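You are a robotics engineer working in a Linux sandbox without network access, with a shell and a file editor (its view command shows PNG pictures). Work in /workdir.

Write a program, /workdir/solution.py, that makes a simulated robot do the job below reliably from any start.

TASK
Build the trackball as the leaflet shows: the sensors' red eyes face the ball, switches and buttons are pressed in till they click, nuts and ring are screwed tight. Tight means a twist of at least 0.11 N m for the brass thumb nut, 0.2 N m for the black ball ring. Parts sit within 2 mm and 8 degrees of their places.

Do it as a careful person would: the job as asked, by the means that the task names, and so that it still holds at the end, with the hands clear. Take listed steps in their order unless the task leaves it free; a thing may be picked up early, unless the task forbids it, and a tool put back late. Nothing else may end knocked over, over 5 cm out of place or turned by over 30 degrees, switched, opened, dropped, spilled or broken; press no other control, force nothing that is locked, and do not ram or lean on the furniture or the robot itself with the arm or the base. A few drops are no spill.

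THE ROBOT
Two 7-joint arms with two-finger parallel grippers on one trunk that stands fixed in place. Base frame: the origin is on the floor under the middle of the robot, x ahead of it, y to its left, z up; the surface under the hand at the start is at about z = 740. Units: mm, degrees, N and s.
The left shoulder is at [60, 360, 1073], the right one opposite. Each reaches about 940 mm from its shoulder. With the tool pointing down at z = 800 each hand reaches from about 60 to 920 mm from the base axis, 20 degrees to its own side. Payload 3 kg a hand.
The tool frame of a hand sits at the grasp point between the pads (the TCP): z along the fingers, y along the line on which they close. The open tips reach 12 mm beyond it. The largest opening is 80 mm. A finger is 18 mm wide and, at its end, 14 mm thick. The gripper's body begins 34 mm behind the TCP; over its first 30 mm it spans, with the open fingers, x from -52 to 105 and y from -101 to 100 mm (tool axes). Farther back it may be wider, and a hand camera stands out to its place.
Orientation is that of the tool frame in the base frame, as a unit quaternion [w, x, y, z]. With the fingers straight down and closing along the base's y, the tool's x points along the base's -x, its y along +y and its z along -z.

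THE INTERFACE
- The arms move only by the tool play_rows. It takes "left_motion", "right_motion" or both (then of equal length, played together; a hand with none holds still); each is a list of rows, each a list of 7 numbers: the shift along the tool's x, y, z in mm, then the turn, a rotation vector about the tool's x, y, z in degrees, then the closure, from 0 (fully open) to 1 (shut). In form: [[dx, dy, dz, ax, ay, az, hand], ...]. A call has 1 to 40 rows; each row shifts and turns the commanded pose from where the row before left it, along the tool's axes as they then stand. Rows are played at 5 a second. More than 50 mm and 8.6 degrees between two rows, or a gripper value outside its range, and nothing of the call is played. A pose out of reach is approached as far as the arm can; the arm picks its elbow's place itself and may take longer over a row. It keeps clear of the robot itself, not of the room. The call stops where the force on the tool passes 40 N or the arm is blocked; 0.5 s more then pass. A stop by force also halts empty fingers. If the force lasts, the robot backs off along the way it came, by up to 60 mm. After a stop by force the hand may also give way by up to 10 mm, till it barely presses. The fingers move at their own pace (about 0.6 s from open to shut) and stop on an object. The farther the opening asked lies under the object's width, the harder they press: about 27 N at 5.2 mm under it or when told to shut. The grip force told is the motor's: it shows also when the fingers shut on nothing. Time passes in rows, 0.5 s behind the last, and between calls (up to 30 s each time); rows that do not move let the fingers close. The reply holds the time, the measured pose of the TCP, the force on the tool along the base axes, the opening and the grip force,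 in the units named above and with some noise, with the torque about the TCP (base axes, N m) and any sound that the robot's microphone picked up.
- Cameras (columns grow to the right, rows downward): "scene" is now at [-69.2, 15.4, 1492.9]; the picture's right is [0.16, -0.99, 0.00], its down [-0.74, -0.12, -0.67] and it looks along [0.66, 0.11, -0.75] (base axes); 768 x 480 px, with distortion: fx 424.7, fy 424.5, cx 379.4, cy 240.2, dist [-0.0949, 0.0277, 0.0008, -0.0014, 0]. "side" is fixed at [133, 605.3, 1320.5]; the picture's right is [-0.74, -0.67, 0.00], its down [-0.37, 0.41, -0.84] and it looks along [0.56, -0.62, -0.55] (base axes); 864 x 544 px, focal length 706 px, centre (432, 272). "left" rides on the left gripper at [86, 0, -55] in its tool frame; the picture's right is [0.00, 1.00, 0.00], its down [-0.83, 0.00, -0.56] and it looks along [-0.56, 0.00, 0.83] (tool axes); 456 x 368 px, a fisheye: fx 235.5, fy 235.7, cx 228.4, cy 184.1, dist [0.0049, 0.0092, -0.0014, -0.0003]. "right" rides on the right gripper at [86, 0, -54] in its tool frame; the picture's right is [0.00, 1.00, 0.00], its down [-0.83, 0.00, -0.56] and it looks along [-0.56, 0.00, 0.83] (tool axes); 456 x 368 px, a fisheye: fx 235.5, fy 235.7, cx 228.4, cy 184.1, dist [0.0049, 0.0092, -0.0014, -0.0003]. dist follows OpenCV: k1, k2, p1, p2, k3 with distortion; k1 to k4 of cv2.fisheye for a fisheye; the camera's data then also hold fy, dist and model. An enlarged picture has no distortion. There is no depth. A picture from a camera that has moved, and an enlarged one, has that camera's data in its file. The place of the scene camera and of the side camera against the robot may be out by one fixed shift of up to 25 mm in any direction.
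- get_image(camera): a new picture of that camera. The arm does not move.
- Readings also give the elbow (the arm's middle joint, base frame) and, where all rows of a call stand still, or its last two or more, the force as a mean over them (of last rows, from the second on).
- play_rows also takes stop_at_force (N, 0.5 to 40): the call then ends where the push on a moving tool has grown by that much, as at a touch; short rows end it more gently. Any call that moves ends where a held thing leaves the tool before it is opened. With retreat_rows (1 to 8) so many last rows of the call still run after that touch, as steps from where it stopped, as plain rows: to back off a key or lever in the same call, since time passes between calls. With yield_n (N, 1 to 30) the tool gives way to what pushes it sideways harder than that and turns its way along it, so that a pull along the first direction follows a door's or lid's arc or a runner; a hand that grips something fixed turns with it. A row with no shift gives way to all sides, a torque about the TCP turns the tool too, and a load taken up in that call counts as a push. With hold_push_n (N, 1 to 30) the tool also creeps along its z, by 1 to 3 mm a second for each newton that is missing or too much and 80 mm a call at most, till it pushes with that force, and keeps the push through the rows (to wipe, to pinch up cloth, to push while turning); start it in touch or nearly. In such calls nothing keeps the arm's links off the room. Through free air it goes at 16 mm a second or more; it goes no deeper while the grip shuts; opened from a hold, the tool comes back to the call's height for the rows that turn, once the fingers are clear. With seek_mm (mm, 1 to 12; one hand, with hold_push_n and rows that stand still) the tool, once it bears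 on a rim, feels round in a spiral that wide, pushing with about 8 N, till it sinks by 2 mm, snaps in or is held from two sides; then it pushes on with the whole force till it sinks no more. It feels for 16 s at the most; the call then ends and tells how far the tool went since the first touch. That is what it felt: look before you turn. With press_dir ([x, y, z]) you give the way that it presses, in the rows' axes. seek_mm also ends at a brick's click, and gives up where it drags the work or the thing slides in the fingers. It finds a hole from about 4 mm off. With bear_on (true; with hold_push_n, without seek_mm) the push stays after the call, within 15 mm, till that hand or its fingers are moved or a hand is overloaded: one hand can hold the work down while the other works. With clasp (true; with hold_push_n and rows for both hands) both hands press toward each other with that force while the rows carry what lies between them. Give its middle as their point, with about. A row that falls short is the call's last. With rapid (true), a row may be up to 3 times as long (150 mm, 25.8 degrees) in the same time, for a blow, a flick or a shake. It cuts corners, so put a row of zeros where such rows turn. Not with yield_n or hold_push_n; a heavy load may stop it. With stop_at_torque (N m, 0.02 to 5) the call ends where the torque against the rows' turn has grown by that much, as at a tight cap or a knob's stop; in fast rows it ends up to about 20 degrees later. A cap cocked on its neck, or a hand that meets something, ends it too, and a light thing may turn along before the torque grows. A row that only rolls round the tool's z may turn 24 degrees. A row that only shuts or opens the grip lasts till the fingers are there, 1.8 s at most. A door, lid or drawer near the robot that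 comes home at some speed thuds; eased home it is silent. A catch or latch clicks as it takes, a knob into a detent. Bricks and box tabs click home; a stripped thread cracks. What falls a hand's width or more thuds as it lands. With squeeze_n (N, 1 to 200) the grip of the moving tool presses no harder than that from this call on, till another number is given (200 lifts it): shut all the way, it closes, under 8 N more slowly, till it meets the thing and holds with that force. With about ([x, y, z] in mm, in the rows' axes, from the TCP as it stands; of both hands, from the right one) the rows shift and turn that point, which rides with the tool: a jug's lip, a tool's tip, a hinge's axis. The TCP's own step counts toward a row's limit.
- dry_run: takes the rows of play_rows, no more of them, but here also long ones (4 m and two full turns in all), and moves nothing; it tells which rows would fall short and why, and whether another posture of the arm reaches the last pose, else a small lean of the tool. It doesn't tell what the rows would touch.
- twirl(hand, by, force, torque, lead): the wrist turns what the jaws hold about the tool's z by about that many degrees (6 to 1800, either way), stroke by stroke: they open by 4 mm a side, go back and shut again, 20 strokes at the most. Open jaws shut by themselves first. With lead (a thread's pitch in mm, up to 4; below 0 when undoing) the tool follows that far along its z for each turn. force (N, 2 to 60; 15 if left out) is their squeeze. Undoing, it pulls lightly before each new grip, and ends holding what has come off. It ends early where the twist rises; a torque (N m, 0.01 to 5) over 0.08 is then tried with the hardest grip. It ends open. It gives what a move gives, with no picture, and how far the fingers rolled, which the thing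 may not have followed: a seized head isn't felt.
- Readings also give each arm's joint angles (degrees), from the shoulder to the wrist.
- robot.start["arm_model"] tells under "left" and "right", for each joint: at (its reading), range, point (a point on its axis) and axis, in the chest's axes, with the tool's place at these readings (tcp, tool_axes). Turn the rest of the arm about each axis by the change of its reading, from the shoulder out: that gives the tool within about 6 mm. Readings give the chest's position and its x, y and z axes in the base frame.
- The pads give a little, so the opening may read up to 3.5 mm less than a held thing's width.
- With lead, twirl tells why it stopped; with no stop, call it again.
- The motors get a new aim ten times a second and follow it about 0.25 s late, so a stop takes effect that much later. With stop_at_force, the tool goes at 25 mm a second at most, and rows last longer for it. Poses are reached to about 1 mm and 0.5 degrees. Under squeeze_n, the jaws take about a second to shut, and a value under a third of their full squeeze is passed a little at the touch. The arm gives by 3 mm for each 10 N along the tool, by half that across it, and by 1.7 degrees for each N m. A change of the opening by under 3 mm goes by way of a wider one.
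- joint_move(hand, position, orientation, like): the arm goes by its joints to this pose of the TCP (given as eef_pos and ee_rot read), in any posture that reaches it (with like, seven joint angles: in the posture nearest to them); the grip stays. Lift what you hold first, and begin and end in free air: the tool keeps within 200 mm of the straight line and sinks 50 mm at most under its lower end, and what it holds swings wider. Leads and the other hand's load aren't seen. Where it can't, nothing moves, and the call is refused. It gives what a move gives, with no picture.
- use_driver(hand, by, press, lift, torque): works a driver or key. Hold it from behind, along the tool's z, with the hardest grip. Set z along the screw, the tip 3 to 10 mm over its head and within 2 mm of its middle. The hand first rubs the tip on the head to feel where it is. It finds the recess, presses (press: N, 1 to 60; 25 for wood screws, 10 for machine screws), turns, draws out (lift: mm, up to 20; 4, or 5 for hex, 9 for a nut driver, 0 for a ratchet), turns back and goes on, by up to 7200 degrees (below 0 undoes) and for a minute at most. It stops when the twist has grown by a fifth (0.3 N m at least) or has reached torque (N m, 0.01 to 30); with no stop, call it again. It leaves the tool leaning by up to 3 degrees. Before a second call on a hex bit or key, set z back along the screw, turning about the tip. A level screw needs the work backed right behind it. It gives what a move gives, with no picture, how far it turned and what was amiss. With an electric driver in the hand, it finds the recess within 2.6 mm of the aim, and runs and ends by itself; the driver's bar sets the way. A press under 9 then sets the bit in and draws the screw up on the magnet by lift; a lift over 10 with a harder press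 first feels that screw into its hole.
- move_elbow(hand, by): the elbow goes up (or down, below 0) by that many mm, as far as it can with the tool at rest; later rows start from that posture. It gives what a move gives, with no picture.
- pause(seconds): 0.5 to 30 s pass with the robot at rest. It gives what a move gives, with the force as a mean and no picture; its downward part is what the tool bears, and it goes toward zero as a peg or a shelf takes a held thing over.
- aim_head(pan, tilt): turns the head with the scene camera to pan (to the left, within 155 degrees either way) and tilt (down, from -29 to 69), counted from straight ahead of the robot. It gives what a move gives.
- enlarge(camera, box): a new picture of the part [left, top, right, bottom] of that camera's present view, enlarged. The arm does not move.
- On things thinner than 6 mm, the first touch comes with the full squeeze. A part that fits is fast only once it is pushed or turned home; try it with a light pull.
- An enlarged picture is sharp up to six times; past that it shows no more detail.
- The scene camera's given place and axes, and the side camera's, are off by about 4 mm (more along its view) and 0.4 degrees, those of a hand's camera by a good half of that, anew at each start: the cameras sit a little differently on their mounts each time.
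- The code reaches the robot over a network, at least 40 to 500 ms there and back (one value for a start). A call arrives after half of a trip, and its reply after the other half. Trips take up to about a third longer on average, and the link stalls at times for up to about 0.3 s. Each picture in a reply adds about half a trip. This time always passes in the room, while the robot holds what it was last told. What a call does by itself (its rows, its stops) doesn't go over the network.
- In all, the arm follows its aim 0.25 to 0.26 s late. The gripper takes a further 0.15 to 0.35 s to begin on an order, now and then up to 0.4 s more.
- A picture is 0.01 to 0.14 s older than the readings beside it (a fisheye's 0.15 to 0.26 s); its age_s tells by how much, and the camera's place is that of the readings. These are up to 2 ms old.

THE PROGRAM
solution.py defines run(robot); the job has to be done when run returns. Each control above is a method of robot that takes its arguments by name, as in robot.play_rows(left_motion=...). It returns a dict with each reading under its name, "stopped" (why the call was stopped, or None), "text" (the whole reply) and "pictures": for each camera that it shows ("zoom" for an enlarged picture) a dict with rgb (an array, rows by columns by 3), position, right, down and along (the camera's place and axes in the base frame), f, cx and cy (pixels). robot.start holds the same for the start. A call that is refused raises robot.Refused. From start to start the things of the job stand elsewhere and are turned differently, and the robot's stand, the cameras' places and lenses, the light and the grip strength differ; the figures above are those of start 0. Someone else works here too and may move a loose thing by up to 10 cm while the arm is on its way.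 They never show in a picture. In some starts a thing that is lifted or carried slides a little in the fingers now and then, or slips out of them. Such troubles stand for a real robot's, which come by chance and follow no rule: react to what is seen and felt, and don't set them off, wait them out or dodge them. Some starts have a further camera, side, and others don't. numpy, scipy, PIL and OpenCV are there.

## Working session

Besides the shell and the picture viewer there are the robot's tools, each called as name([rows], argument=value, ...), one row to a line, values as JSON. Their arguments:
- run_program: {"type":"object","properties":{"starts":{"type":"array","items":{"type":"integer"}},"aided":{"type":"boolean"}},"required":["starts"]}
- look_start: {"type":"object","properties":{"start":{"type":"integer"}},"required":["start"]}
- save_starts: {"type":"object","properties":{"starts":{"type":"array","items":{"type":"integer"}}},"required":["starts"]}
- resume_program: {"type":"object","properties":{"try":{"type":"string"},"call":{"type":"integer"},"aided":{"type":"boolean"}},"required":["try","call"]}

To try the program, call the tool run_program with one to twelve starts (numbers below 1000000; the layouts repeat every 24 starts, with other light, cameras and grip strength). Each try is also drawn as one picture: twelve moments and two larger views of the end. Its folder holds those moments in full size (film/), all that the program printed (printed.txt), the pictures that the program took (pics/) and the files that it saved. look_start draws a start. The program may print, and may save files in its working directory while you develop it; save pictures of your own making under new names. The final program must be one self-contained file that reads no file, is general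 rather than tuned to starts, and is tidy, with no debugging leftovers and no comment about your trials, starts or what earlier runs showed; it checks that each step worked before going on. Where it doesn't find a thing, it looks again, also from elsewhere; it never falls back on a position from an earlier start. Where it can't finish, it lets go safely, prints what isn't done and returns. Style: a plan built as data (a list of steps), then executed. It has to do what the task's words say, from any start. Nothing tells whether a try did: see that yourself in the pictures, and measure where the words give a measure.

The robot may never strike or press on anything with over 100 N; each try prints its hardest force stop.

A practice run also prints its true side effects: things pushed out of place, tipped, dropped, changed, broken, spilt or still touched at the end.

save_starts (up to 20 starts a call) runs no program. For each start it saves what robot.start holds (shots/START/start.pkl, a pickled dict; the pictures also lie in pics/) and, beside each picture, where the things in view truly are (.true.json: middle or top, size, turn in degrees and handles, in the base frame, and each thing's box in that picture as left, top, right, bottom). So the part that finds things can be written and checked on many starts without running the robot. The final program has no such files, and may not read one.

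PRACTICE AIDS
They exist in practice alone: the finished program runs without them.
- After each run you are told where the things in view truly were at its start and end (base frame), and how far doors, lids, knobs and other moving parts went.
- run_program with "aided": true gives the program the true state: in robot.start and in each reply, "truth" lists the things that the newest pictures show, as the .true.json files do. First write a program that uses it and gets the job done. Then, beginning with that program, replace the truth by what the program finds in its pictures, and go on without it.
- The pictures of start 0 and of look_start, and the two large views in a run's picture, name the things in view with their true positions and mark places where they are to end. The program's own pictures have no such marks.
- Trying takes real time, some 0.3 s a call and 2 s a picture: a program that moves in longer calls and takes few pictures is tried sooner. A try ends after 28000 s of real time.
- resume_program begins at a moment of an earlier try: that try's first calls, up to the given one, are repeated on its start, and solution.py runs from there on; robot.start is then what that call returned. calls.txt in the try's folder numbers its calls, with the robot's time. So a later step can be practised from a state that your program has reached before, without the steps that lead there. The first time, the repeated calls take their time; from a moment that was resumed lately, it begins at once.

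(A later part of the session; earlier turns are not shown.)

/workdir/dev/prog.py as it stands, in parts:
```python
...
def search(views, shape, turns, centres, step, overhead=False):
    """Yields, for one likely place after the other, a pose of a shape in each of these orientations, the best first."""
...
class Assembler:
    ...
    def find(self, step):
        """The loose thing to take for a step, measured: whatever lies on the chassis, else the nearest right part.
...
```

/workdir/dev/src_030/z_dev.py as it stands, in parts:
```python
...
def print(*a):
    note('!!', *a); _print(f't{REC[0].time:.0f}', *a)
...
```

```bash
cd /workdir/runs; python3 - <<'EOF'
import glob,re
# every press that gave a click: kind, what follows
for f in sorted(glob.glob('02[4-9]_start*/trace.txt')+glob.glob('030_start*/trace.txt')):
    L=open(f).read().split('\n'); step=''
    for i,l in enumerate(L):
        m=re.search(r'== fit (.*)',l)
        if m: step=m[1]
        if 'heard: snap' in l:
            p=re.search(r'(\{.*?\}) \[(.*?)\] F \[(.*?)\].* w (\S+)',l)
            nxt=next((x for x in L[i+1:i+6] if 'sits' in x),'')
            print(f[:12],step,p[1][-4:],'z',p[2].split(',')[2],'Fz',p[3].split(',')[2],'w',p[4],'stopped' if 'stopped' in l else 'ran on','POP' if any('pop' in x for x in L[i:i+3]) else '',nxt[nxt.find('q0'):][:36])
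EOF
```

```text
024_start48/ switch 1 : 5} z  777.2 Fz  0.7 w 9.3 ran on  q0.92 46 [ 0.04 -0.13 -0.15  1.49 -0
024_start48/ switch 2 : 5} z  779.2 Fz  2.6 w 9.3 ran on  q0.89 51 [-0.03  0.02  0.21  1.63 -0
024_start48/ button 1  10} z  808.0 Fz  0.1 w 0.0 stopped  q0.96 103 [ 0.16  0.16 -0.87  0.07  
024_start48/ button 2  10} z  807.8 Fz  -0.3 w 0.0 stopped  q0.95 97 [-0.09 -0.32 -0.97 -0.03  0
024_start49/ switch 1  12} z  777.6 Fz  1.5 w 9.3 stopped  q0.90 57 [ 0.12  0.13  0.07  1.32 -0
024_start49/ switch 2  10} z  788.3 Fz  -0.2 w 0.0 stopped  q0.84 57 [-0.08 -0.24  0.33 -0.09  0
024_start49/ button 1  10} z  807.6 Fz  0.1 w 0.3 stopped  q0.96 113 [-0.1   0.21 -0.76  0.3   
024_start49/ button 2  12} z  798.4 Fz  -1.0 w 26.7 stopped  q0.93 107 [ 0.29 -0.28 -0.69 -0.17 -
024_start50/ switch 1 : 5} z  779.3 Fz  1.6 w 9.2 ran on  q0.93 57 [ 0.04  0.21  0.17  1.14 -0
024_start50/ switch 2 : 2} z  778.1 Fz  0.0 w 9.2 stopped  q0.93 52 [ 0.04  0.17  0.32  1.18 -0
024_start50/ button 1  12} z  797.3 Fz  1.6 w 26.6 stopped  q0.94 101 [-0.    0.24 -0.76  0.27  
024_start51/ switch 1 : 5} z  778.4 Fz  -1.9 w 9.2 stopped  q0.92 57 [-0.05  0.2   0.17  1.02 -0
024_start51/ switch 2 : 5} z  778.7 Fz  2.8 w 9.0 ran on  q0.89 52 [-0.04  0.21  0.39  0.89  0
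024_start51/ button 1  12} z  797.6 Fz  -2.7 w 26.3 stopped  q0.94 107 [-0.36 -0.21 -0.83 -0.13  
024_start51/ button 2  12} z  797.5 Fz  -2.6 w 26.3 stopped  q0.95 99 [ 0.26 -0.18 -0.81 -0.04  0
024_start53/ switch 1  12} z  778.5 Fz  0.9 w 9.2 stopped  q0.93 57 [ 0.03  0.19  0.18  0.85 -0
024_start53/ switch 2 : 5} z  779.2 Fz  -2.9 w 9.2 stopped  q0.80 52 [-0.02  0.14  0.29  0.93 -0
024_start53/ button 1  10} z  807.6 Fz  0.2 w 0.0 stopped  q0.96 103 [ 0.1   0.2  -0.8   0.35  
024_start53/ button 2  10} z  807.9 Fz  -0.6 w 0.1 stopped  q0.96 99 [-0.05 -0.21 -0.83 -0.06  0
024_start54/ switch 1 : 5} z  777.3 Fz  1.7 w 8.9 ran on  q0.93 57 [-0.11  0.34  0.36  1.42  0
024_start54/ switch 2 : 2} z  778.3 Fz  0.2 w 9.1 stopped  q0.85 44 [-0.25 -0.1   0.1   0.8   0
024_start54/ button 1  10} z  808.1 Fz  -0.1 w 0.0 stopped  q0.97 113 [ 0.18  0.2  -0.72  0.36  
024_start54/ button 2  12} z  797.6 Fz  0.2 w 26.4 stopped  q0.95 102 [ 0.03 -0.36 -0.77 -0.2   
024_start55/ switch 1 : 5} z  779.1 Fz  -0.5 w 9.1 stopped  q0.92 56 [ 0.08  0.25  0.2   1.49 -0
024_start55/ switch 2 : 5} z  778.3 Fz  -2.3 w 8.9 stopped  q0.93 51 [ 0.02  0.24  0.36  1.12 -0
024_start55/ button 1  10} z  807.6 Fz  0.7 w 0.0 stopped  q0.96 105 [ 0.17  0.19 -0.81  0.27  
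024_start55/ button 2  10} z  807.8 Fz  -0.4 w 0.1 stopped  q0.95 101 [-0.06 -0.38 -0.94 -0.31  
024_start58/ switch 1 : 5} z  777.9 Fz  -1.5 w 9.1 stopped  q0.93 57 [ 0.05  0.18  0.18  1.2  -0
024_start58/ switch 2 : 5} z  778.3 Fz  1.5 w 9.4 ran on  q0.91 51 [-0.03  0.08  0.27  1.25 -0
024_start58/ button 1  12} z  797.8 Fz  -2.9 w 26.5 stopped  q0.95 118 [ 0.43  0.52 -0.91  0.23  
024_start58/ button 2  10} z  807.7 Fz  0.1 w 0.3 stopped  q0.97 121 [ 0.18 -0.12 -0.59  0.01 -
024_start59/ switch 1 : 2} z  777.6 Fz  0.4 w 9.0 stopped  q0.79 52 [ 0.   -0.07  0.15 -0.77  0
024_start59/ switch 2 : 2} z  777.7 Fz  0.7 w 8.8 stopped  q0.84 46 [-0.12 -0.05  0.03 -0.62  1
024_start59/ button 1  12} z  797.3 Fz  -1.4 w 26.6 stopped  q0.95 99 [-0.05 -0.32 -0.77  0.06  0
024_start59/ button 2  10} z  807.6 Fz  0.9 w 0.1 stopped  q0.96 101 [ 0.24 -0.18 -0.85 -0.02  
025_start50/ switch 1  12} z  777.5 Fz  -0.2 w 9.1 stopped  q0.93 57 [ 0.05  0.29  0.24  1.31 -0
025_start50/ switch 2  12} z  779.7 Fz  8.9 w 9.0 ran on  q0.93 52 [ 0.05  0.25  0.38  1.02 -0
025_start50/ button 1  12} z  797.8 Fz  -1.2 w 26.4 stopped  q0.96 107 [ 0.2   0.15 -0.68  0.42  
025_start50/ button 2  10} z  807.9 Fz  0.1 w 0.1 stopped  q0.96 99 [-0.22 -0.21 -0.89 -0.19  0
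025_start54/ switch 1 : 5} z  778.1 Fz  3.2 w 9.0 ran on  q0.92 46 [-0.19 -0.1  -0.06  1.04  0
025_start54/ switch 2 : 5} z  777.9 Fz  0.5 w 9.3 ran on  q0.87 51 [-0.09  0.07  0.29  0.71 -0
025_start54/ button 1  12} z  798.3 Fz  -1.1 w 26.4 stopped  q0.94 98 [-0.11 -0.13 -0.8  -0.26 -0
025_start54/ button 2  10} z  807.7 Fz  0.1 w 0.0 stopped  q0.96 113 [ 0.23 -0.14 -0.7  -0.04 -
025_start57/ switch 1 : 5} z  778.7 Fz  -4.0 w 9.2 stopped  q0.89 57 [ 0.04  0.27  0.23  1.35 -0
025_start57/ switch 2 : 5} z  778.5 Fz  -0.9 w 9.2 stopped  q0.84 51 [-0.02  0.04  0.25  1.48 -0
025_start57/ button 1  12} z  797.4 Fz  0.9 w 26.6 stopped  q0.94 95 [-0.22 -0.8  -0.94 -0.13  0
025_start57/ button 2  10} z  807.5 Fz  0.6 w 0.1 stopped  q0.96 98 [ 0.26 -0.21 -0.84 -0.2   0
026_start12/ switch 1 : 5} z  777.9 Fz  0.9 w 9.2 ran on  q0.90 57 [ 0.    0.32  0.3   1.2  -0
026_start12/ switch 2 : 5} z  777.7 Fz  0.7 w 8.9 stopped  q0.89 43 [-0.06 -0.06  0.14  1.04 -0
026_start12/ button 1  10} z  808.1 Fz  0.1 w 0.0 stopped  q0.96 107 [ 0.18  0.28 -0.78  0.11  
026_start12/ button 2  12} z  797.5 Fz  0.6 w 26.7 stopped  q0.96 99 [-0.09 -0.34 -0.84  0.07  0
026_start13/ switch 1  12} z  776.8 Fz  9.1 w 9.0 ran on POP q0.90 46 [ 0.13 -0.08  0.03  1.1  -0
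026_start13/ switch 2 : 5} z  778.7 Fz  -0.2 w 8.9 stopped  q0.89 43 [-0.11 -0.08  0.13  1.04 -0
026_start13/ button 1  10} z  807.8 Fz  0.0 w 0.3 stopped  q0.97 121 [ 0.16  0.16 -0.64  0.31  
026_start13/ button 2  12} z  797.7 Fz  -1.7 w 26.2 stopped  q0.94 119 [-0.1  -0.3  -0.69  0.01  
026_start14/ switch 1 : 5} z  778.3 Fz  -1.2 w 9.2 stopped  q0.93 57 [-0.03  0.24  0.19  1.37  0
026_start14/ switch 2 : 2} z  779.0 Fz  0.5 w 8.9 stopped  q0.89 52 [ 0.07  0.22  0.38  1.19 -0
026_start14/ button 1  10} z  807.6 Fz  0.0 w 0.1 stopped  q0.96 107 [ 0.15  0.14 -0.88  0.45  
026_start14/ button 2  10} z  807.8 Fz  0.0 w 0.0 stopped  q0.94 103 [ 0.19 -0.27 -0.78 -0.19 -
026_start15/ switch 1 : 5} z  778.6 Fz  0.4 w 9.2 stopped  q0.92 46 [-0.01 -0.07  0.01  1.3  -0
026_start15/ switch 2 : 5} z  778.6 Fz  2.3 w 9.2 ran on  q0.91 51 [-0.03  0.05  0.24  1.15 -0
026_start15/ button 1  10} z  807.9 Fz  -0.6 w 0.0 stopped  q0.97 121 [ 0.18  0.19 -0.52  0.21 -
026_start15/ button 2  12} z  797.3 Fz  0.9 w 26.9 stopped POP q0.94 111 [-0.1  -0.31 -0.66 -0.18  
026_start16/ switch 1  12} z  779.2 Fz  0.1 w 9.0 stopped  q0.87 57 [ 0.04  0.18  0.12  1.43 -0
026_start16/ switch 2 : 2} z  778.5 Fz  0.4 w 8.9 stopped  q0.82 52 [-0.03  0.09  0.25  0.93 -0
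026_start16/ button 1  12} z  798.0 Fz  -1.7 w 26.4 stopped  q0.93 118 [ 0.29  0.23 -0.76  0.41 -
026_start16/ button 2  10} z  808.0 Fz  0.0 w 0.0 stopped  q0.96 101 [ 0.22 -0.13 -0.82 -0.14 -
026_start17/ switch 1 : 5} z  778.8 Fz  1.8 w 9.7 ran on  q0.92 57 [ 0.03  0.31  0.28  0.95 -0
026_start17/ switch 2 : 5} z  778.0 Fz  -1.0 w 9.3 stopped  q0.93 51 [ 0.05  0.12  0.35  1.03 -0
026_start17/ button 1  10} z  807.9 Fz  -0.5 w 0.0 stopped  q0.96 103 [ 0.07  0.17 -0.81  0.1   
026_start17/ button 2  10} z  807.6 Fz  0.1 w 0.0 stopped  q0.96 107 [ 0.21 -0.14 -0.74 -0.03 -
026_start18/ switch 1 : 5} z  778.7 Fz  0.4 w 9.1 stopped  q0.93 57 [ 0.08  0.3   0.22  1.16 -0
026_start18/ switch 2 : 2} z  778.8 Fz  -0.1 w 8.8 stopped  q0.93 51 [ 0.07  0.35  0.36  1.16 -0
026_start18/ button 1  12} z  797.4 Fz  12.3 w 26.7 ran on  q0.96 94 [-0.19 -0.4  -0.96 -0.54 -0
026_start18/ button 2  12} z  797.6 Fz  0.2 w 26.5 stopped  q0.93 101 [ 0.2  -0.2  -0.7  -0.38 -
026_start19/ switch 1 : 5} z  779.8 Fz  -4.3 w 9.2 stopped  q0.79 57 [-0.04  0.25  0.24  0.71  0
026_start19/ switch 2 : 5} z  778.6 Fz  2.9 w 9.3 ran on  q0.86 52 [-0.04 -0.04  0.27  0.5   0
026_start19/ button 1  10} z  807.8 Fz  -0.3 w 0.0 stopped  q0.96 106 [ 0.11  0.19 -0.79  0.22  
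026_start19/ button 2  12} z  797.7 Fz  -0.1 w 26.6 stopped  q0.92 101 [ 0.27 -0.2  -0.77 -0.25 -
026_start20/ switch 1 : 5} z  778.7 Fz  2.7 w 9.3 ran on  q0.92 46 [ 0.02  0.    0.03  1.31 -0
026_start20/ switch 2 : 5} z  777.8 Fz  -2.0 w 9.2 ran on  q0.93 52 [ 0.02  0.13  0.27  1.4  -0
026_start20/ button 1  12} z  798.0 Fz  -0.4 w 26.4 stopped  q0.96 101 [-0.23  0.08 -0.81 -0.1   
026_start20/ button 2  10} z  807.7 Fz  -0.4 w 0.0 stopped  q0.96 99 [ 0.24 -0.21 -0.92 -0.18  0
026_start21/ switch 1 : 5} z  777.5 Fz  0.6 w 9.2 stopped  q0.92 56 [-0.04  0.25  0.28  1.59 -0
026_start21/ switch 2 : 5} z  778.4 Fz  0.2 w 9.0 stopped  q0.84 51 [-0.08  0.04  0.31  1.25 -0
026_start21/ button 1  10} z  807.7 Fz  1.6 w 0.3 stopped  q0.96 101 [-0.09 -0.68 -0.81  0.04 -
026_start21/ button 2  10} z  807.6 Fz  0.8 w 0.5 stopped  q0.96 120 [ 0.03 -0.25 -0.69  0.1   
026_start22/ switch 1 : 2} z  777.8 Fz  0.1 w 9.1 stopped  q0.87 57 [-0.01  0.24  0.28  1.62 -0
026_start22/ switch 2 : 5} z  778.4 Fz  -3.6 w 9.2 stopped  q0.84 52 [ 0.03  0.01  0.36  1.47 -0
026_start22/ button 1  10} z  807.6 Fz  -0.7 w 0.2 stopped  q0.96 121 [ 0.2   0.3  -0.96  0.15 -
026_start22/ button 2  10} z  807.7 Fz  0.3 w 0.0 stopped  q0.95 99 [ 0.25 -0.22 -0.85 -0.09  0
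026_start23/ switch 1  12} z  778.1 Fz  -0.2 w 9.0 stopped  q0.93 57 [-0.01  0.17  0.21  1.   -0
026_start23/ switch 2 : 5} z  777.4 Fz  0.7 w 9.2 ran on  q0.87 43 [-0.11 -0.01  0.24  1.01 -0
026_start23/ button 1  10} z  807.7 Fz  0.9 w 0.1 stopped  q0.96 121 [ 0.26  0.34 -0.9   0.14  
026_start23/ button 2  10} z  807.6 Fz  0.3 w 0.0 stopped  q0.96 101 [-0.06 -0.27 -0.88  0.09  
028_start60/ switch 1  12} z  779.3 Fz  0.1 w 9.0 stopped  q0.80 51 [ 0.06 -0.49  0.71 -0.28  0
028_start60/ switch 2  12} z  778.4 Fz  0.0 w 9.0 stopped  q0.61 57 [-0.06 -0.02  0.05 -0.02  0
028_start60/ button 1  12} z  797.3 Fz  -0.6 w 26.7 stopped  q0.92 100 [ 0.15  0.22 -0.86  0.07  
028_start60/ button 2  10} z  808.2 Fz  0.4 w 0.0 stopped  q0.96 98 [-0.11 -0.25 -0.9   0.08 -0
028_start61/ switch 1  12} z  778.3 Fz  -0.3 w 9.3 stopped  q0.92 58 [-0.02  0.38  0.37  1.34 -0
028_start61/ switch 2 : 5} z  777.5 Fz  2.3 w 9.2 ran on  q0.78 50 [-0.03  0.16  0.4   1.16 -0
028_start61/ button 1  10} z  808.0 Fz  -0.1 w 0.1 stopped  q0.97 121 [ 0.3   0.27 -0.88  0.27  
028_start61/ button 2  10} z  807.6 Fz  0.7 w 0.1 stopped  q0.96 97 [-0.05 -0.27 -1.03  0.06  0
028_start62/ switch 1 : 2} z  778.0 Fz  0.1 w 9.2 stopped  q0.90 46 [ 0.06  0.09  0.04  1.02 -0
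028_start62/ switch 2 : 5} z  778.8 Fz  -3.7 w 9.1 stopped  q0.84 51 [-0.07  0.1   0.26  0.99 -0
028_start62/ button 1  10} z  807.6 Fz  -0.1 w 0.0 stopped  q0.97 120 [ 0.21  0.33 -0.78  0.03  
028_start62/ button 2  10} z  807.7 Fz  0.2 w 0.0 stopped  q0.95 99 [-0.17 -0.22 -0.95 -0.3   0
028_start63/ switch 1 : 5} z  777.9 Fz  1.3 w 9.1 ran on  q0.90 57 [ 0.04  0.29  0.2   1.08 -0
028_start63/ switch 2 : 5} z  779.0 Fz  -3.9 w 9.1 stopped  q0.91 51 [-0.01  0.17  0.3   1.09 -0
028_start63/ button 1  22} z  807.3 Fz  19.0 w 0.0 ran on  q0.96 98 [-0.24 -0.12 -0.95 -0.32  0
028_start63/ button 2  12} z  797.7 Fz  -1.2 w 26.8 stopped  q0.94 104 [ 0.26 -0.15 -0.69 -0.28 -
028_start64/ switch 1 : 5} z  777.9 Fz  0.1 w 9.2 stopped  q0.93 56 [0.05 0.13 0.12 1.01 0.32 0
028_start64/ switch 2 : 5} z  777.7 Fz  -0.5 w 9.1 stopped  q0.88 52 [ 0.08 -0.03  0.07  1.02 -0
028_start64/ button 1  10} z  807.7 Fz  0.1 w 0.0 stopped  q0.95 107 [-0.17 -0.81 -0.79  0.05  
028_start64/ button 2  12} z  797.5 Fz  0.2 w 26.7 stopped  q0.96 119 [-0.02 -0.25 -0.55  0.12  
028_start65/ switch 1 : 5} z  777.6 Fz  -0.1 w 9.2 stopped  q0.87 56 [-0.12  0.1   0.1   1.55  0
028_start65/ switch 2  10} z  788.1 Fz  -0.4 w 0.0 stopped  q0.80 57 [-0.09 -0.19  0.42  0.21  0
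028_start65/ button 1  12} z  797.2 Fz  -0.6 w 26.7 stopped  q0.91 97 [ 0.19  0.21 -0.93  0.02  0
028_start65/ button 2  10} z  807.6 Fz  -0.1 w 0.0 stopped  q0.96 104 [ 0.27 -0.19 -0.75  0.01 -
028_start66/ switch 1 : 5} z  779.0 Fz  -5.2 w 9.0 stopped  q0.90 57 [-0.12  0.4   0.4   1.18  0
028_start66/ switch 2 : 2} z  777.4 Fz  0.1 w 9.2 stopped  q0.93 51 [-0.01  0.13  0.41  1.64 -0
028_start68/ switch 1 : 5} z  779.1 Fz  -2.7 w 9.5 stopped  q0.90 46 [ 0.04  0.08  0.08  0.81 -0
028_start68/ switch 2  10} z  788.4 Fz  1.0 w 0.1 stopped  q0.79 53 [-0.02  0.12  0.35  1.08  0
028_start68/ button 1  10} z  807.7 Fz  -0.2 w 0.1 stopped  q0.97 120 [ 0.21  0.22 -0.76  0.16 -
028_start68/ button 2  10} z  807.5 Fz  0.5 w 0.0 stopped  q0.96 99 [ 0.3  -0.28 -0.91 -0.19 -0
028_start69/ switch 1 : 2} z  778.4 Fz  1.0 w 9.0 stopped  q0.90 46 [ 0.02  0.14  0.12  1.16 -0
028_start69/ switch 2 : 5} z  778.4 Fz  2.2 w 8.9 ran on  q0.85 44 [-0.11  0.04  0.23  0.95 -0
028_start69/ button 1  12} z  797.8 Fz  -0.1 w 26.5 stopped  q0.93 94 [-0.3  -0.7  -1.12 -0.08 -0
028_start69/ button 2  10} z  807.5 Fz  1.1 w 0.0 stopped  q0.95 95 [-0.   -0.31 -1.04 -0.14 -0
028_start70/ switch 1  12} z  778.3 Fz  0.2 w 9.3 stopped  q0.80 51 [-0.01 -0.38  0.47 -1.19  0
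028_start71/ switch 1  12} z  777.7 Fz  0.6 w 9.3 stopped  q0.87 57 [ 0.14  0.08  0.05  1.2  -0
028_start71/ switch 2 : 5} z  777.5 Fz  2.2 w 9.2 ran on  q0.89 52 [ 0.12  0.11  0.3   1.12 -0
029_start84/ switch 1 : 5} z  778.9 Fz  2.5 w 9.2 ran on  q0.92 56 [-0.11  0.08  0.12  0.79  0
029_start84/ switch 2  12} z  778.0 Fz  0.6 w 8.9 stopped  q0.75 57 [-0.05 -0.34  0.47 -0.4   0
029_start84/ button 1  12} z  797.4 Fz  0.7 w 26.5 stopped  q0.95 119 [ 0.21  0.23 -0.61  0.2   
029_start84/ button 2  12} z  797.8 Fz  1.0 w 26.2 stopped  q0.94 102 [-0.04 -0.29 -0.73 -0.01  
029_start85/ switch 1 : 2} z  778.1 Fz  -0.2 w 9.3 stopped  q0.93 57 [-0.    0.2   0.14  1.18 -0
029_start85/ switch 2 : 5} z  778.7 Fz  2.2 w 8.9 ran on  q0.93 51 [ 0.05  0.04  0.23  1.04 -0
029_start85/ button 1  12} z  797.4 Fz  -0.3 w 26.5 stopped  q0.95 107 [ 0.19  0.24 -0.7   0.05 -
029_start85/ button 2  10} z  807.6 Fz  0.8 w 0.0 stopped  q0.94 99 [-0.06 -0.32 -0.88 -0.35  0
029_start86/ switch 1 : 5} z  778.5 Fz  2.3 w 9.3 ran on  q0.87 56 [ 0.05  0.02 -0.02  1.29 -0
029_start86/ switch 2  12} z  778.3 Fz  -0.6 w 9.2 stopped  q0.89 51 [ 0.01  0.1   0.27  0.82 -0
029_start87/ switch 1  12} z  779.0 Fz  0.0 w 9.4 stopped  q0.80 57 [ 0.1   0.43  0.45  0.74 -1
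029_start87/ switch 2  12} z  778.6 Fz  0.3 w 9.5 stopped  q0.89 43 [-0.07 -0.08  0.17  1.2  -0
029_start87/ button 1  10} z  808.0 Fz  -0.5 w 0.2 stopped  q0.96 98 [ 0.11  0.1  -0.89  0.03  0
029_start87/ button 2  10} z  807.9 Fz  -0.1 w 0.0 stopped  q0.96 97 [ 0.06 -0.17 -0.96  0.04 -0
029_start88/ switch 1 : 5} z  777.6 Fz  2.2 w 9.0 ran on  q0.93 57 [ 0.03  0.31  0.33  1.24 -0
029_start88/ switch 2 : 5} z  777.6 Fz  -0.4 w 9.2 stopped  q0.93 52 [ 0.01  0.15  0.43  1.25 -0
029_start88/ button 1  10} z  807.6 Fz  0.7 w 0.1 stopped  q0.97 115 [ 0.22  0.26 -0.71  0.25  
029_start88/ button 2  10} z  807.5 Fz  -0.3 w 0.0 stopped  q0.97 121 [ 0.24 -0.16 -0.62  0.05 -
029_start90/ switch 1 : 5} z  777.6 Fz  0.9 w 9.1 ran on  q0.93 56 [ 0.1   0.16  0.15  1.47 -0
029_start90/ switch 2  12} z  777.7 Fz  1.7 w 9.1 stopped  q0.93 51 [ 0.07  0.09  0.36  1.46 -0
029_start90/ button 1  12} z  797.4 Fz  0.7 w 26.5 stopped  q0.93 118 [ 0.32  0.34 -0.87 -0.05  
029_start90/ button 2  10} z  807.5 Fz  1.0 w 0.0 stopped  q0.94 98 [ 0.24 -0.26 -0.88 -0.08  0
029_start91/ switch 1  12} z  779.1 Fz  8.5 w 9.1 ran on  q0.92 46 [-0.02  0.01 -0.03  1.02 -0
029_start91/ switch 2  10} z  788.4 Fz  0.4 w 0.0 stopped  q0.85 44 [-0.09 -0.02  0.3   0.53 -0
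029_start91/ button 1  10} z  807.7 Fz  0.4 w 0.0 stopped  q0.96 103 [ 0.18  0.17 -0.71 -0.03  
029_start91/ button 2  12} z  797.4 Fz  -0.6 w 26.6 stopped  q0.95 101 [ 0.23 -0.21 -0.74 -0.13 -
029_start92/ switch 1 : 5} z  778.6 Fz  0.0 w 9.1 stopped  q0.92 46 [-0.01  0.07  0.07  1.39 -0
029_start92/ switch 2 : 2} z  778.8 Fz  1.1 w 9.2 stopped  q0.91 43 [-0.11 -0.22  0.02  1.86 -0
029_start92/ button 1  12} z  797.8 Fz  -1.1 w 26.9 stopped  q0.92 99 [ 0.12  0.15 -0.77  0.22  0
029_start92/ button 2  10} z  807.9 Fz  0.7 w 0.0 stopped  q0.96 102 [ 0.19 -0.19 -0.86 -0.19 -
029_start93/ switch 1 : 5} z  778.1 Fz  0.6 w 9.2 stopped  q0.93 57 [ 0.01  0.23  0.26  1.44 -0
029_start93/ switch 2 : 2} z  778.8 Fz  -0.8 w 9.3 stopped  q0.93 51 [-0.    0.11  0.38  1.45 -0
029_start93/ button 1  12} z  797.4 Fz  0.1 w 26.5 stopped  q0.94 117 [ 0.27  0.27 -0.82  0.17  
029_start93/ button 2  10} z  807.7 Fz  1.4 w 0.0 stopped  q0.96 109 [ 0.27 -0.23 -0.73 -0.05 -
029_start94/ switch 1 : 2} z  778.0 Fz  -0.4 w 9.1 stopped  q0.78 51 [-0.01 -0.39  0.48 -0.9   0
029_start94/ switch 2 : 5} z  779.0 Fz  1.6 w 9.1 ran on  q0.87 51 [-0.12  0.07  0.27  0.99  0
029_start94/ button 1  10} z  807.8 Fz  -0.6 w 0.0 stopped  q0.96 110 [ 0.    0.37 -0.71  0.28  
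029_start94/ button 2  10} z  807.6 Fz  1.6 w 0.0 stopped  q0.96 99 [ 0.26 -0.17 -0.84 -0.14 -0
029_start95/ switch 1 : 5} z  777.2 Fz  3.2 w 9.1 ran on  q0.90 57 [ 0.05  0.24  0.31  1.31 -0
029_start95/ switch 2  12} z  777.6 Fz  0.9 w 9.2 stopped  q0.91 52 [-0.03  0.21  0.42  1.36 -0
029_start95/ button 1  10} z  807.5 Fz  0.8 w 0.1 stopped  q0.96 105 [-0.04 -0.39 -0.8   0.05  
029_start95/ button 2  10} z  807.6 Fz  0.2 w 0.0 stopped  q0.96 101 [-0.06 -0.3  -0.88  0.14  
030_start100 switch 1 : 5} z  778.2 Fz  1.9 w 9.1 ran on  q0.90 44 [ 0.16  0.07 -0.02  1.01 -0
030_start100 switch 2 : 5} z  779.3 Fz  2.6 w 9.3 ran on  q0.93 51 [ 0.    0.13  0.3   1.45 -0
030_start100 button 1  10} z  808.2 Fz  0.6 w 0.0 stopped  q0.96 100 [-0.05  0.18 -0.93 -0.37  
030_start100 button 2  10} z  808.0 Fz  -0.9 w 0.1 stopped  q0.95 98 [ 0.26 -0.11 -0.86 -0.33 -0
030_start101 switch 1 : 5} z  778.3 Fz  2.0 w 8.9 ran on  q0.92 45 [-0.05 -0.08 -0.11  0.72  0
030_start101 switch 2 : 5} z  777.7 Fz  1.6 w 9.3 ran on  q0.89 51 [ 0.11  0.2   0.45  1.27 -0
030_start101 button 1  12} z  797.5 Fz  0.3 w 26.6 stopped POP q0.97 119 [-0.03 -0.68 -0.16 -0.16  
030_start101 button 2  10} z  807.6 Fz  -0.4 w 0.0 stopped  q0.96 107 [-0.03 -0.19 -0.77 -0.08  
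030_start102 switch 1  12} z  777.7 Fz  8.3 w 9.1 ran on  q0.85 56 [ 0.01  0.18  0.24  1.55 -0
030_start102 switch 2 : 5} z  777.8 Fz  2.6 w 9.3 ran on  q0.85 51 [-0.08  0.15  0.38  1.44 -0
030_start102 button 1  10} z  807.6 Fz  0.6 w 0.0 stopped  q0.96 103 [-0.07 -0.44 -0.82  0.02  
030_start102 button 2  12} z  797.2 Fz  0.3 w 26.5 stopped  q0.96 98 [-0.06 -0.31 -0.87 -0.12  0
030_start103 switch 1 : 5} z  781.5 Fz  0.5 w 8.7 ran on  q0.92 57 [ 0.08  0.27  0.21  1.22 -0
030_start103 switch 2  12} z  778.8 Fz  8.6 w 9.1 ran on  q0.91 52 [ 0.08  0.2   0.35  1.47 -0
030_start103 button 1  10} z  807.5 Fz  0.5 w 0.0 stopped  q0.96 106 [ 0.15  0.17 -0.94  0.37  
030_start103 button 2  12} z  797.3 Fz  0.3 w 26.6 stopped  q0.91 96 [-0.02 -0.36 -0.94 -0.56 -0
030_start104 switch 1 : 2} z  778.3 Fz  0.8 w 9.0 stopped  q0.76 51 [ 0.07 -0.34  0.47 -0.85 -0
030_start104 switch 2 : 5} z  778.3 Fz  2.3 w 9.1 ran on  q0.80 51 [ 0.06  0.09  0.3   1.07  0
030_start104 button 1  10} z  807.7 Fz  0.1 w 0.2 stopped  q0.96 109 [ 0.14  0.26 -0.81  0.23  
030_start104 button 2  12} z  797.5 Fz  -0.3 w 26.8 stopped  q0.94 99 [-0.15 -0.29 -0.85  0.01  0
030_start105 switch 1 : 5} z  779.2 Fz  2.3 w 9.2 ran on  q0.93 57 [ 0.03  0.33  0.3   1.54 -0
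030_start105 switch 2 : 5} z  779.1 Fz  1.0 w 9.3 ran on  q0.93 51 [ 0.05  0.35  0.46  1.39 -0
030_start105 button 1  12} z  797.5 Fz  12.6 w 26.6 ran on  q0.92 100 [ 0.2   0.25 -0.79  0.09  
030_start105 button 2  12} z  797.5 Fz  -1.5 w 26.9 stopped  q0.92 98 [-0.25  0.77 -0.79  0.17  0
030_start86/ switch 1 : 5} z  777.2 Fz  2.3 w 9.2 ran on  q0.93 57 [-0.02  0.35  0.3   1.57  0
030_start86/ switch 2  12} z  778.2 Fz  0.1 w 9.1 stopped  q0.88 52 [ 0.01  0.15  0.35  0.91 -0
030_start86/ button 1  10} z  807.6 Fz  0.0 w 0.0 stopped  q0.97 120 [ 0.26  0.21 -0.83  0.2  -
030_start86/ button 2  10} z  807.5 Fz  1.0 w 0.0 stopped  q0.96 103 [ 0.23 -0.19 -0.8  -0.03 -
030_start89/ switch 1  12} z  778.3 Fz  8.9 w 9.1 ran on  q0.82 56 [ 0.12  0.14  0.13  1.28 -0
030_start89/ switch 2  12} z  777.7 Fz  1.3 w 9.3 stopped  q0.84 52 [0.04 0.05 0.17 0.88 0.09 0
030_start89/ button 1  10} z  807.6 Fz  0.9 w 0.0 stopped  q0.95 107 [ 0.2   0.25 -0.74  0.16  
030_start89/ button 2  12} z  797.2 Fz  0.3 w 26.8 stopped  q0.95 119 [ 0.29 -0.24 -0.71 -0.06 -
030_start96/ switch 1  12} z  777.9 Fz  0.5 w 9.4 stopped  q0.92 57 [-0.07  0.15  0.08  1.07 -0
030_start96/ switch 2  12} z  779.0 Fz  0.6 w 9.2 stopped  q0.89 53 [ 0.03  0.13  0.18  1.01 -0
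030_start96/ button 1  12} z  797.7 Fz  0.1 w 26.7 stopped  q0.97 119 [ 0.16  0.19 -0.61  0.2   
030_start96/ button 2  12} z  797.3 Fz  0.2 w 26.7 stopped  q0.95 97 [ 0.24 -0.21 -0.97 -0.06 -0
030_start97/ switch 1 : 5} z  778.6 Fz  -2.3 w 9.2 stopped  q0.92 46 [ 0.07 -0.02  0.    1.3  -1
030_start97/ switch 2 : 5} z  778.5 Fz  3.0 w 9.0 ran on  q0.93 51 [-0.01  0.07  0.3   1.4  -0
030_start97/ button 1  10} z  807.7 Fz  -0.4 w 0.2 stopped  q0.97 121 [ 0.08  0.26 -0.88  0.08  
030_start97/ button 2  12} z  797.5 Fz  -0.3 w 26.6 stopped  q0.94 105 [ 0.25 -0.21 -0.71 -0.17 -
030_start98/ switch 1 : 5} z  777.4 Fz  0.5 w 9.0 ran on  q0.93 56 [ 0.07  0.01  0.01  1.24 -0
030_start98/ switch 2  12} z  779.0 Fz  7.8 w 9.2 ran on  q0.74 57 [ 0.   -0.36  0.38 -0.07 -0
030_start98/ button 1  12} z  797.5 Fz  -2.5 w 26.5 stopped  q0.94 106 [ 0.13  0.19 -0.63  0.18  
030_start98/ button 2  10} z  807.8 Fz  -0.1 w 0.1 stopped  q0.96 109 [-0.14  0.62 -0.72  0.19  
030_start99/ switch 1 : 5} z  778.1 Fz  2.2 w 9.2 ran on  q0.81 43 [-0.   -0.16  0.3  -1.1   0
030_start99/ switch 2 : 5} z  778.8 Fz  1.9 w 9.3 ran on  q0.82 52 [ 0.05 -0.04  0.23  1.41 -0
030_start99/ button 1  10} z  807.7 Fz  0.1 w 0.1 stopped  q0.96 99 [-0.16 -0.19 -0.9  -0.02  0
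030_start99/ button 2  10} z  808.0 Fz  0.2 w 0.0 stopped  q0.96 103 [ 0.08 -0.27 -0.87 -0.17  
```

```bash
cd /workdir; cat > dev/pop_test.py <<'EOF'
import numpy as np, re
from scipy.spatial.transform import Rotation
PRESS = False
def run(robot):
    st = {'r': robot.start, 'c': 1 - robot.start['left_width'] / 80}
    z0, w0 = robot.start['left_eef_pos'][2], robot.start['left_width']
    def mv(tag, dz, n, c=None, **o):
        if c is not None: st['c'] = c
        w, *v = st['r']['left_ee_rot']; R = Rotation.from_quat([*v, w]).as_matrix()
        d = R.T @ np.array([0, 0, dz / n])
        r = st['r'] = robot.play_rows(left_motion=[[*map(float, d), 0, 0, 0, float(st['c'])]] * n, **o)
        print(tag, r['left_eef_pos'], 'F', r['left_force'], 'w', r['left_width'], re.findall('heard.*', r['text']), (r['stopped'] or '')[:50])
    to = lambda z: z - st['r']['left_eef_pos'][2]
    switch = w0 < 20
    grip = 778 if switch else 797.5
    if PRESS:
        mv('shut', 0, 1, 1); mv('down', to(grip + 20), 3)
        mv('press10', -20, 10, stop_at_force=10); mv('press22', -10, 5, stop_at_force=22); mv('up', to(z0), 3)
    mv('open', 0, 1, 1 - (w0 + 2) / 80); mv('down', to(grip + 15), 3); mv('down', to(grip), 5, stop_at_force=6)
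    mv('grip', 0, 1, 1, squeeze_n=15)
    mv('pull', 6, 12, stop_at_force=2.5); mv('still', 0, 3)
    mv('open', 0, 1, 1 - (w0 + 2) / 80); mv('up', 40, 4)
EOF
cp dev/pop_test.py solution.py; sed -n '208,213p' runs/026_start13/calls.txt | cut -c1-160
```

```text
208 344.4 s play_rows
209 345.9 s play_rows
210 347.5 s play_rows
211 349.1 s play_rows
212 350.2 s play_rows
213 350.3 s enlarge
```

resume_program(try="026_start13", call=211)

```text
start 13: the program ran to its end; ended at 361 s after 8 calls; force stops 0; side effects: none; picture: runs/031_start13/film.png
truly, at the start (base frame, mm): steel roller middle [568.0, 188.0, 759.0], turned -90.0 degrees; steel roller middle [616.0, 188.0, 759.0], turned -90.0 degrees; steel roller middle [664.0, 188.0, 759.0], turned -90.0 degrees; blue sensor middle [733.0, -44.0, 757.0], turned 100.0 degrees; blue sensor middle [731.0, -4.0, 757.0], turned -120.0 degrees; grey scroll wheel middle [732.0, 188.0, 763.0], turned -90.0 degrees; trackball cover middle [559.0, -110.0, 762.0], turned 61.0 degrees; yellow ball middle [497.0, 335.0, 762.0], turned -170.0 degrees; teal click switch middle [649.0, 319.0, 755.0], turned -131.0 degrees; teal click switch middle [657.0, 375.0, 749.0], turned 67.0 degrees; brass thumb nut middle [758.0, 69.0, 756.0], turned -2.0 degrees; brass thumb nut middle [682.0, -16.0, 756.0], turned 23.0 degrees; brass thumb nut middle [779.0, 31.0, 756.0], turned 16.0 degrees; black ball ring middle [761.0, -131.0, 752.0], turned -143.0 degrees; red button middle [513.0, 170.0, 753.0], turned 95.0 degrees; red button middle [475.0, 231.0, 749.0], turned -126.0 degrees
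truly, at the end (base frame, mm): steel roller middle [647.0, 51.0, 769.0], turned 150.0 degrees; steel roller middle [649.0, 87.0, 769.0], turned -151.0 degrees; steel roller middle [679.0, 69.0, 769.0], turned -91.0 degrees; blue sensor middle [677.0, 101.0, 769.0], turned -31.0 degrees; blue sensor middle [676.0, 37.0, 769.0], turned -151.0 degrees; grey scroll wheel middle [599.0, 70.0, 776.0], turned -90.0 degrees; trackball cover middle [559.0, -110.0, 762.0], turned 61.0 degrees; yellow ball middle [497.0, 335.0, 762.0], turned -170.0 degrees; teal click switch middle [599.0, 100.0, 768.0], turned -91.0 degrees; teal click switch middle [657.0, 375.0, 749.0], turned 67.0 degrees; brass thumb nut middle [758.0, 69.0, 756.0], turned -2.0 degrees; brass thumb nut middle [682.0, -16.0, 756.0], turned 23.0 degrees; brass thumb nut middle [779.0, 31.0, 756.0], turned 16.0 degrees; black ball ring middle [761.0, -131.0, 752.0], turned -143.0 degrees; red button middle [513.0, 170.0, 753.0], turned 95.0 degrees; red button middle [475.0, 231.0, 749.0], turned -126.0 degrees
open [598.7, 99.2, 822.9] F [-0.6, -0.5, -0.2] w 17.1 [] 
down [598.3, 99.8, 792.6] F [0.0, 0.4, 0.4] w 17.1 [] 
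down [599.2, 99.3, 778.4] F [-0.3, 0.6, -0.3] w 17.1 [] 
grip [598.8, 99.4, 778.3] F [0.7, -0.1, -0.4] w 9.8 [] 
pull [598.7, 99.4, 778.3] F [0.0, 0.4, 0.4] w 9.8 ['heard: snap'] stopped in row 3 (left hand): the force on the too
still [598.7, 99.4, 778.3] F [-0.5, 1.0, -0.1] w 9.8 [] 
open [599.1, 99.3, 779.2] F [-0.9, 0.5, -0.2] w 17.5 [] 
up [598.2, 99.8, 819.0] F [0.0, 0.6, 0.3] w 17.5 []
```

```bash
cd /workdir; sed 's/^PRESS = False/PRESS = True/' dev/pop_test.py > solution.py; grep -n "^PRESS" solution.py
```

```text
3:PRESS = True
```

resume_program(try="026_start13", call=211)

```text
start 13: the program ran to its end; ended at 367 s after 13 calls; force stops 0; side effects: none; picture: runs/032_start13/film.png
truly, at the start (base frame, mm): steel roller middle [568.0, 188.0, 759.0], turned -90.0 degrees; steel roller middle [616.0, 188.0, 759.0], turned -90.0 degrees; steel roller middle [664.0, 188.0, 759.0], turned -90.0 degrees; blue sensor middle [733.0, -44.0, 757.0], turned 100.0 degrees; blue sensor middle [731.0, -4.0, 757.0], turned -120.0 degrees; grey scroll wheel middle [732.0, 188.0, 763.0], turned -90.0 degrees; trackball cover middle [559.0, -110.0, 762.0], turned 61.0 degrees; yellow ball middle [497.0, 335.0, 762.0], turned -170.0 degrees; teal click switch middle [649.0, 319.0, 755.0], turned -131.0 degrees; teal click switch middle [657.0, 375.0, 749.0], turned 67.0 degrees; brass thumb nut middle [758.0, 69.0, 756.0], turned -2.0 degrees; brass thumb nut middle [682.0, -16.0, 756.0], turned 23.0 degrees; brass thumb nut middle [779.0, 31.0, 756.0], turned 16.0 degrees; black ball ring middle [761.0, -131.0, 752.0], turned -143.0 degrees; red button middle [513.0, 170.0, 753.0], turned 95.0 degrees; red button middle [475.0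, 231.0, 749.0], turned -126.0 degrees
truly, at the end (base frame, mm): steel roller middle [648.0, 51.0, 769.0], turned 150.0 degrees; steel roller middle [649.0, 87.0, 769.0], turned -151.0 degrees; steel roller middle [679.0, 69.0, 769.0], turned -91.0 degrees; blue sensor middle [677.0, 101.0, 769.0], turned -31.0 degrees; blue sensor middle [676.0, 37.0, 769.0], turned -151.0 degrees; grey scroll wheel middle [599.0, 70.0, 776.0], turned -90.0 degrees; trackball cover middle [559.0, -110.0, 762.0], turned 61.0 degrees; yellow ball middle [497.0, 335.0, 762.0], turned -170.0 degrees; teal click switch middle [599.0, 100.0, 768.0], turned -90.0 degrees; teal click switch middle [657.0, 375.0, 749.0], turned 67.0 degrees; brass thumb nut middle [758.0, 69.0, 756.0], turned -2.0 degrees; brass thumb nut middle [682.0, -16.0, 756.0], turned 23.0 degrees; brass thumb nut middle [779.0, 31.0, 756.0], turned 16.0 degrees; black ball ring middle [761.0, -131.0, 752.0], turned -143.0 degrees; red button middle [513.0, 170.0, 753.0], turned 95.0 degrees; red button middle [475.0, 231.0, 749.0], turned -126.0 degrees
shut [598.7, 99.1, 822.9] F [-0.6, -0.5, -0.2] w 0.1 [] 
down [599.3, 99.2, 797.7] F [0.0, 0.3, 0.2] w 0.1 [] 
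press10 [599.1, 100.0, 788.5] F [-0.2, 1.2, 0.7] w 0.1 ['heard: snap'] stopped in row 8 (left hand): the force on the too
press22 [599.2, 99.8, 788.5] F [0.6, -0.3, 1.8] w 0.1 [] stopped in row 5 (left hand): the force on the too
up [599.5, 98.6, 822.4] F [0.3, 0.4, 0.0] w 0.1 [] 
open [599.5, 98.8, 822.5] F [0.4, 0.2, 0.3] w 16.9 [] 
down [599.1, 99.8, 793.0] F [0.4, -0.1, 0.2] w 16.9 [] 
down [599.1, 99.6, 777.7] F [0.7, 0.0, 0.3] w 16.9 [] 
grip [598.8, 99.7, 777.6] F [-0.6, 0.9, -0.5] w 9.3 [] 
pull [598.8, 99.7, 777.6] F [-1.0, 0.0, 0.1] w 9.3 [] stopped in row 4 (left hand): the force on the too
still [598.8, 99.7, 777.6] F [-0.7, 0.5, -0.1] w 9.3 [] 
open [598.9, 99.7, 777.7] F [0.2, 0.1, -0.1] w 17.3 [] 
up [598.6, 99.4, 817.6] F [0.4, -0.4, 0.7] w 17.3 []
```

resume_program(try="026_start15", call=700)

```text
start 15: the program ran to its end; ended at 1401 s after 13 calls; force stops 0; side effects: none; picture: runs/033_start15/film.png
truly, at the start (base frame, mm): steel roller middle [618.0, 138.0, 759.0], turned -90.0 degrees; steel roller middle [666.0, 138.0, 759.0], turned -90.0 degrees; steel roller middle [714.0, 138.0, 759.0], turned -90.0 degrees; blue sensor middle [841.0, 245.0, 757.0], turned 5.0 degrees; blue sensor middle [601.0, 256.0, 757.0], turned 5.0 degrees; grey scroll wheel middle [782.0, 138.0, 763.0], turned -90.0 degrees; trackball cover middle [631.0, -142.0, 762.0], turned 154.0 degrees; yellow ball middle [823.0, 83.0, 769.0], turned 136.0 degrees; teal click switch middle [564.0, 315.0, 745.0], turned 27.0 degrees; teal click switch middle [712.0, 268.0, 755.0], turned -62.0 degrees; brass thumb nut middle [772.0, -197.0, 756.0], turned -35.0 degrees; brass thumb nut middle [558.0, -5.0, 749.0], turned 164.0 degrees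; brass thumb nut middle [732.0, -218.0, 756.0], turned -90.0 degrees; black ball ring middle [772.0, -120.0, 752.0], turned 147.0 degrees; red button middle [785.0, 319.0, 749.0], turned 126.0 degrees; red button middle [487.0, 205.0, 749.0], turned 91.0 degrees
truly, at the end (base frame, mm): steel roller middle [698.0, 3.0, 769.0], turned 151.0 degrees; steel roller middle [698.0, 39.0, 769.0], turned -149.0 degrees; steel roller middle [730.0, 22.0, 769.0], turned -89.0 degrees; blue sensor middle [727.0, 54.0, 769.0], turned -29.0 degrees; blue sensor middle [728.0, -10.0, 769.0], turned -149.0 degrees; grey scroll wheel middle [649.0, 20.0, 776.0], turned -89.0 degrees; trackball cover middle [683.0, 22.0, 774.0], turned -89.0 degrees; yellow ball middle [709.0, 21.0, 786.0], turned -148.0 degrees; teal click switch middle [649.0, -10.0, 768.0], turned -89.0 degrees; teal click switch middle [648.0, 50.0, 768.0], turned -89.0 degrees; brass thumb nut middle [748.0, 60.0, 794.0], turned 165.0 degrees; brass thumb nut middle [616.0, 20.0, 794.0], turned 21.0 degrees; brass thumb nut middle [749.0, -16.0, 794.0], turned 19.0 degrees; black ball ring middle [709.0, 22.0, 790.0], turned 91.0 degrees; red button middle [649.0, -9.0, 786.0], turned 118.0 degrees; red button middle [648.0, 51.0, 786.0], turned 90.0 degrees
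shut [650.0, -8.6, 847.8] F [-0.4, 0.0, -0.2] w 0.1 [] 
down [649.9, -8.8, 818.4] F [-0.7, 0.7, 0.1] w 0.1 [] 
press10 [650.0, -8.6, 807.7] F [0.4, 0.9, 0.2] w 0.1 ['heard: snap'] stopped in row 10 (left hand): the force on the to
press22 [649.8, -8.6, 807.4] F [-4.6, 3.7, 18.5] w 0.1 [] 
up [650.1, -9.1, 837.1] F [-0.1, -0.5, -0.8] w 0.1 [] 
open [650.1, -9.2, 837.1] F [-1.1, -0.1, -0.2] w 37.1 [] 
down [650.0, -9.3, 813.6] F [0.7, -0.4, -0.2] w 37.1 [] 
down [649.4, -9.5, 797.8] F [-1.2, -1.0, 1.0] w 37.1 [] 
grip [649.0, -9.5, 797.8] F [-0.5, 0.0, 3.4] w 27.1 [] 
pull [649.0, -9.5, 797.8] F [-0.5, 1.0, 0.9] w 27.1 [] stopped in row 4 (left hand): the force on the too
still [649.0, -9.5, 797.8] F [-0.3, 0.4, 0.2] w 27.1 [] 
open [650.4, -9.2, 797.3] F [0.3, 0.6, -0.2] w 37.4 [] 
up [649.4, -8.5, 837.5] F [0.3, 0.3, 0.1] w 37.4 []
```

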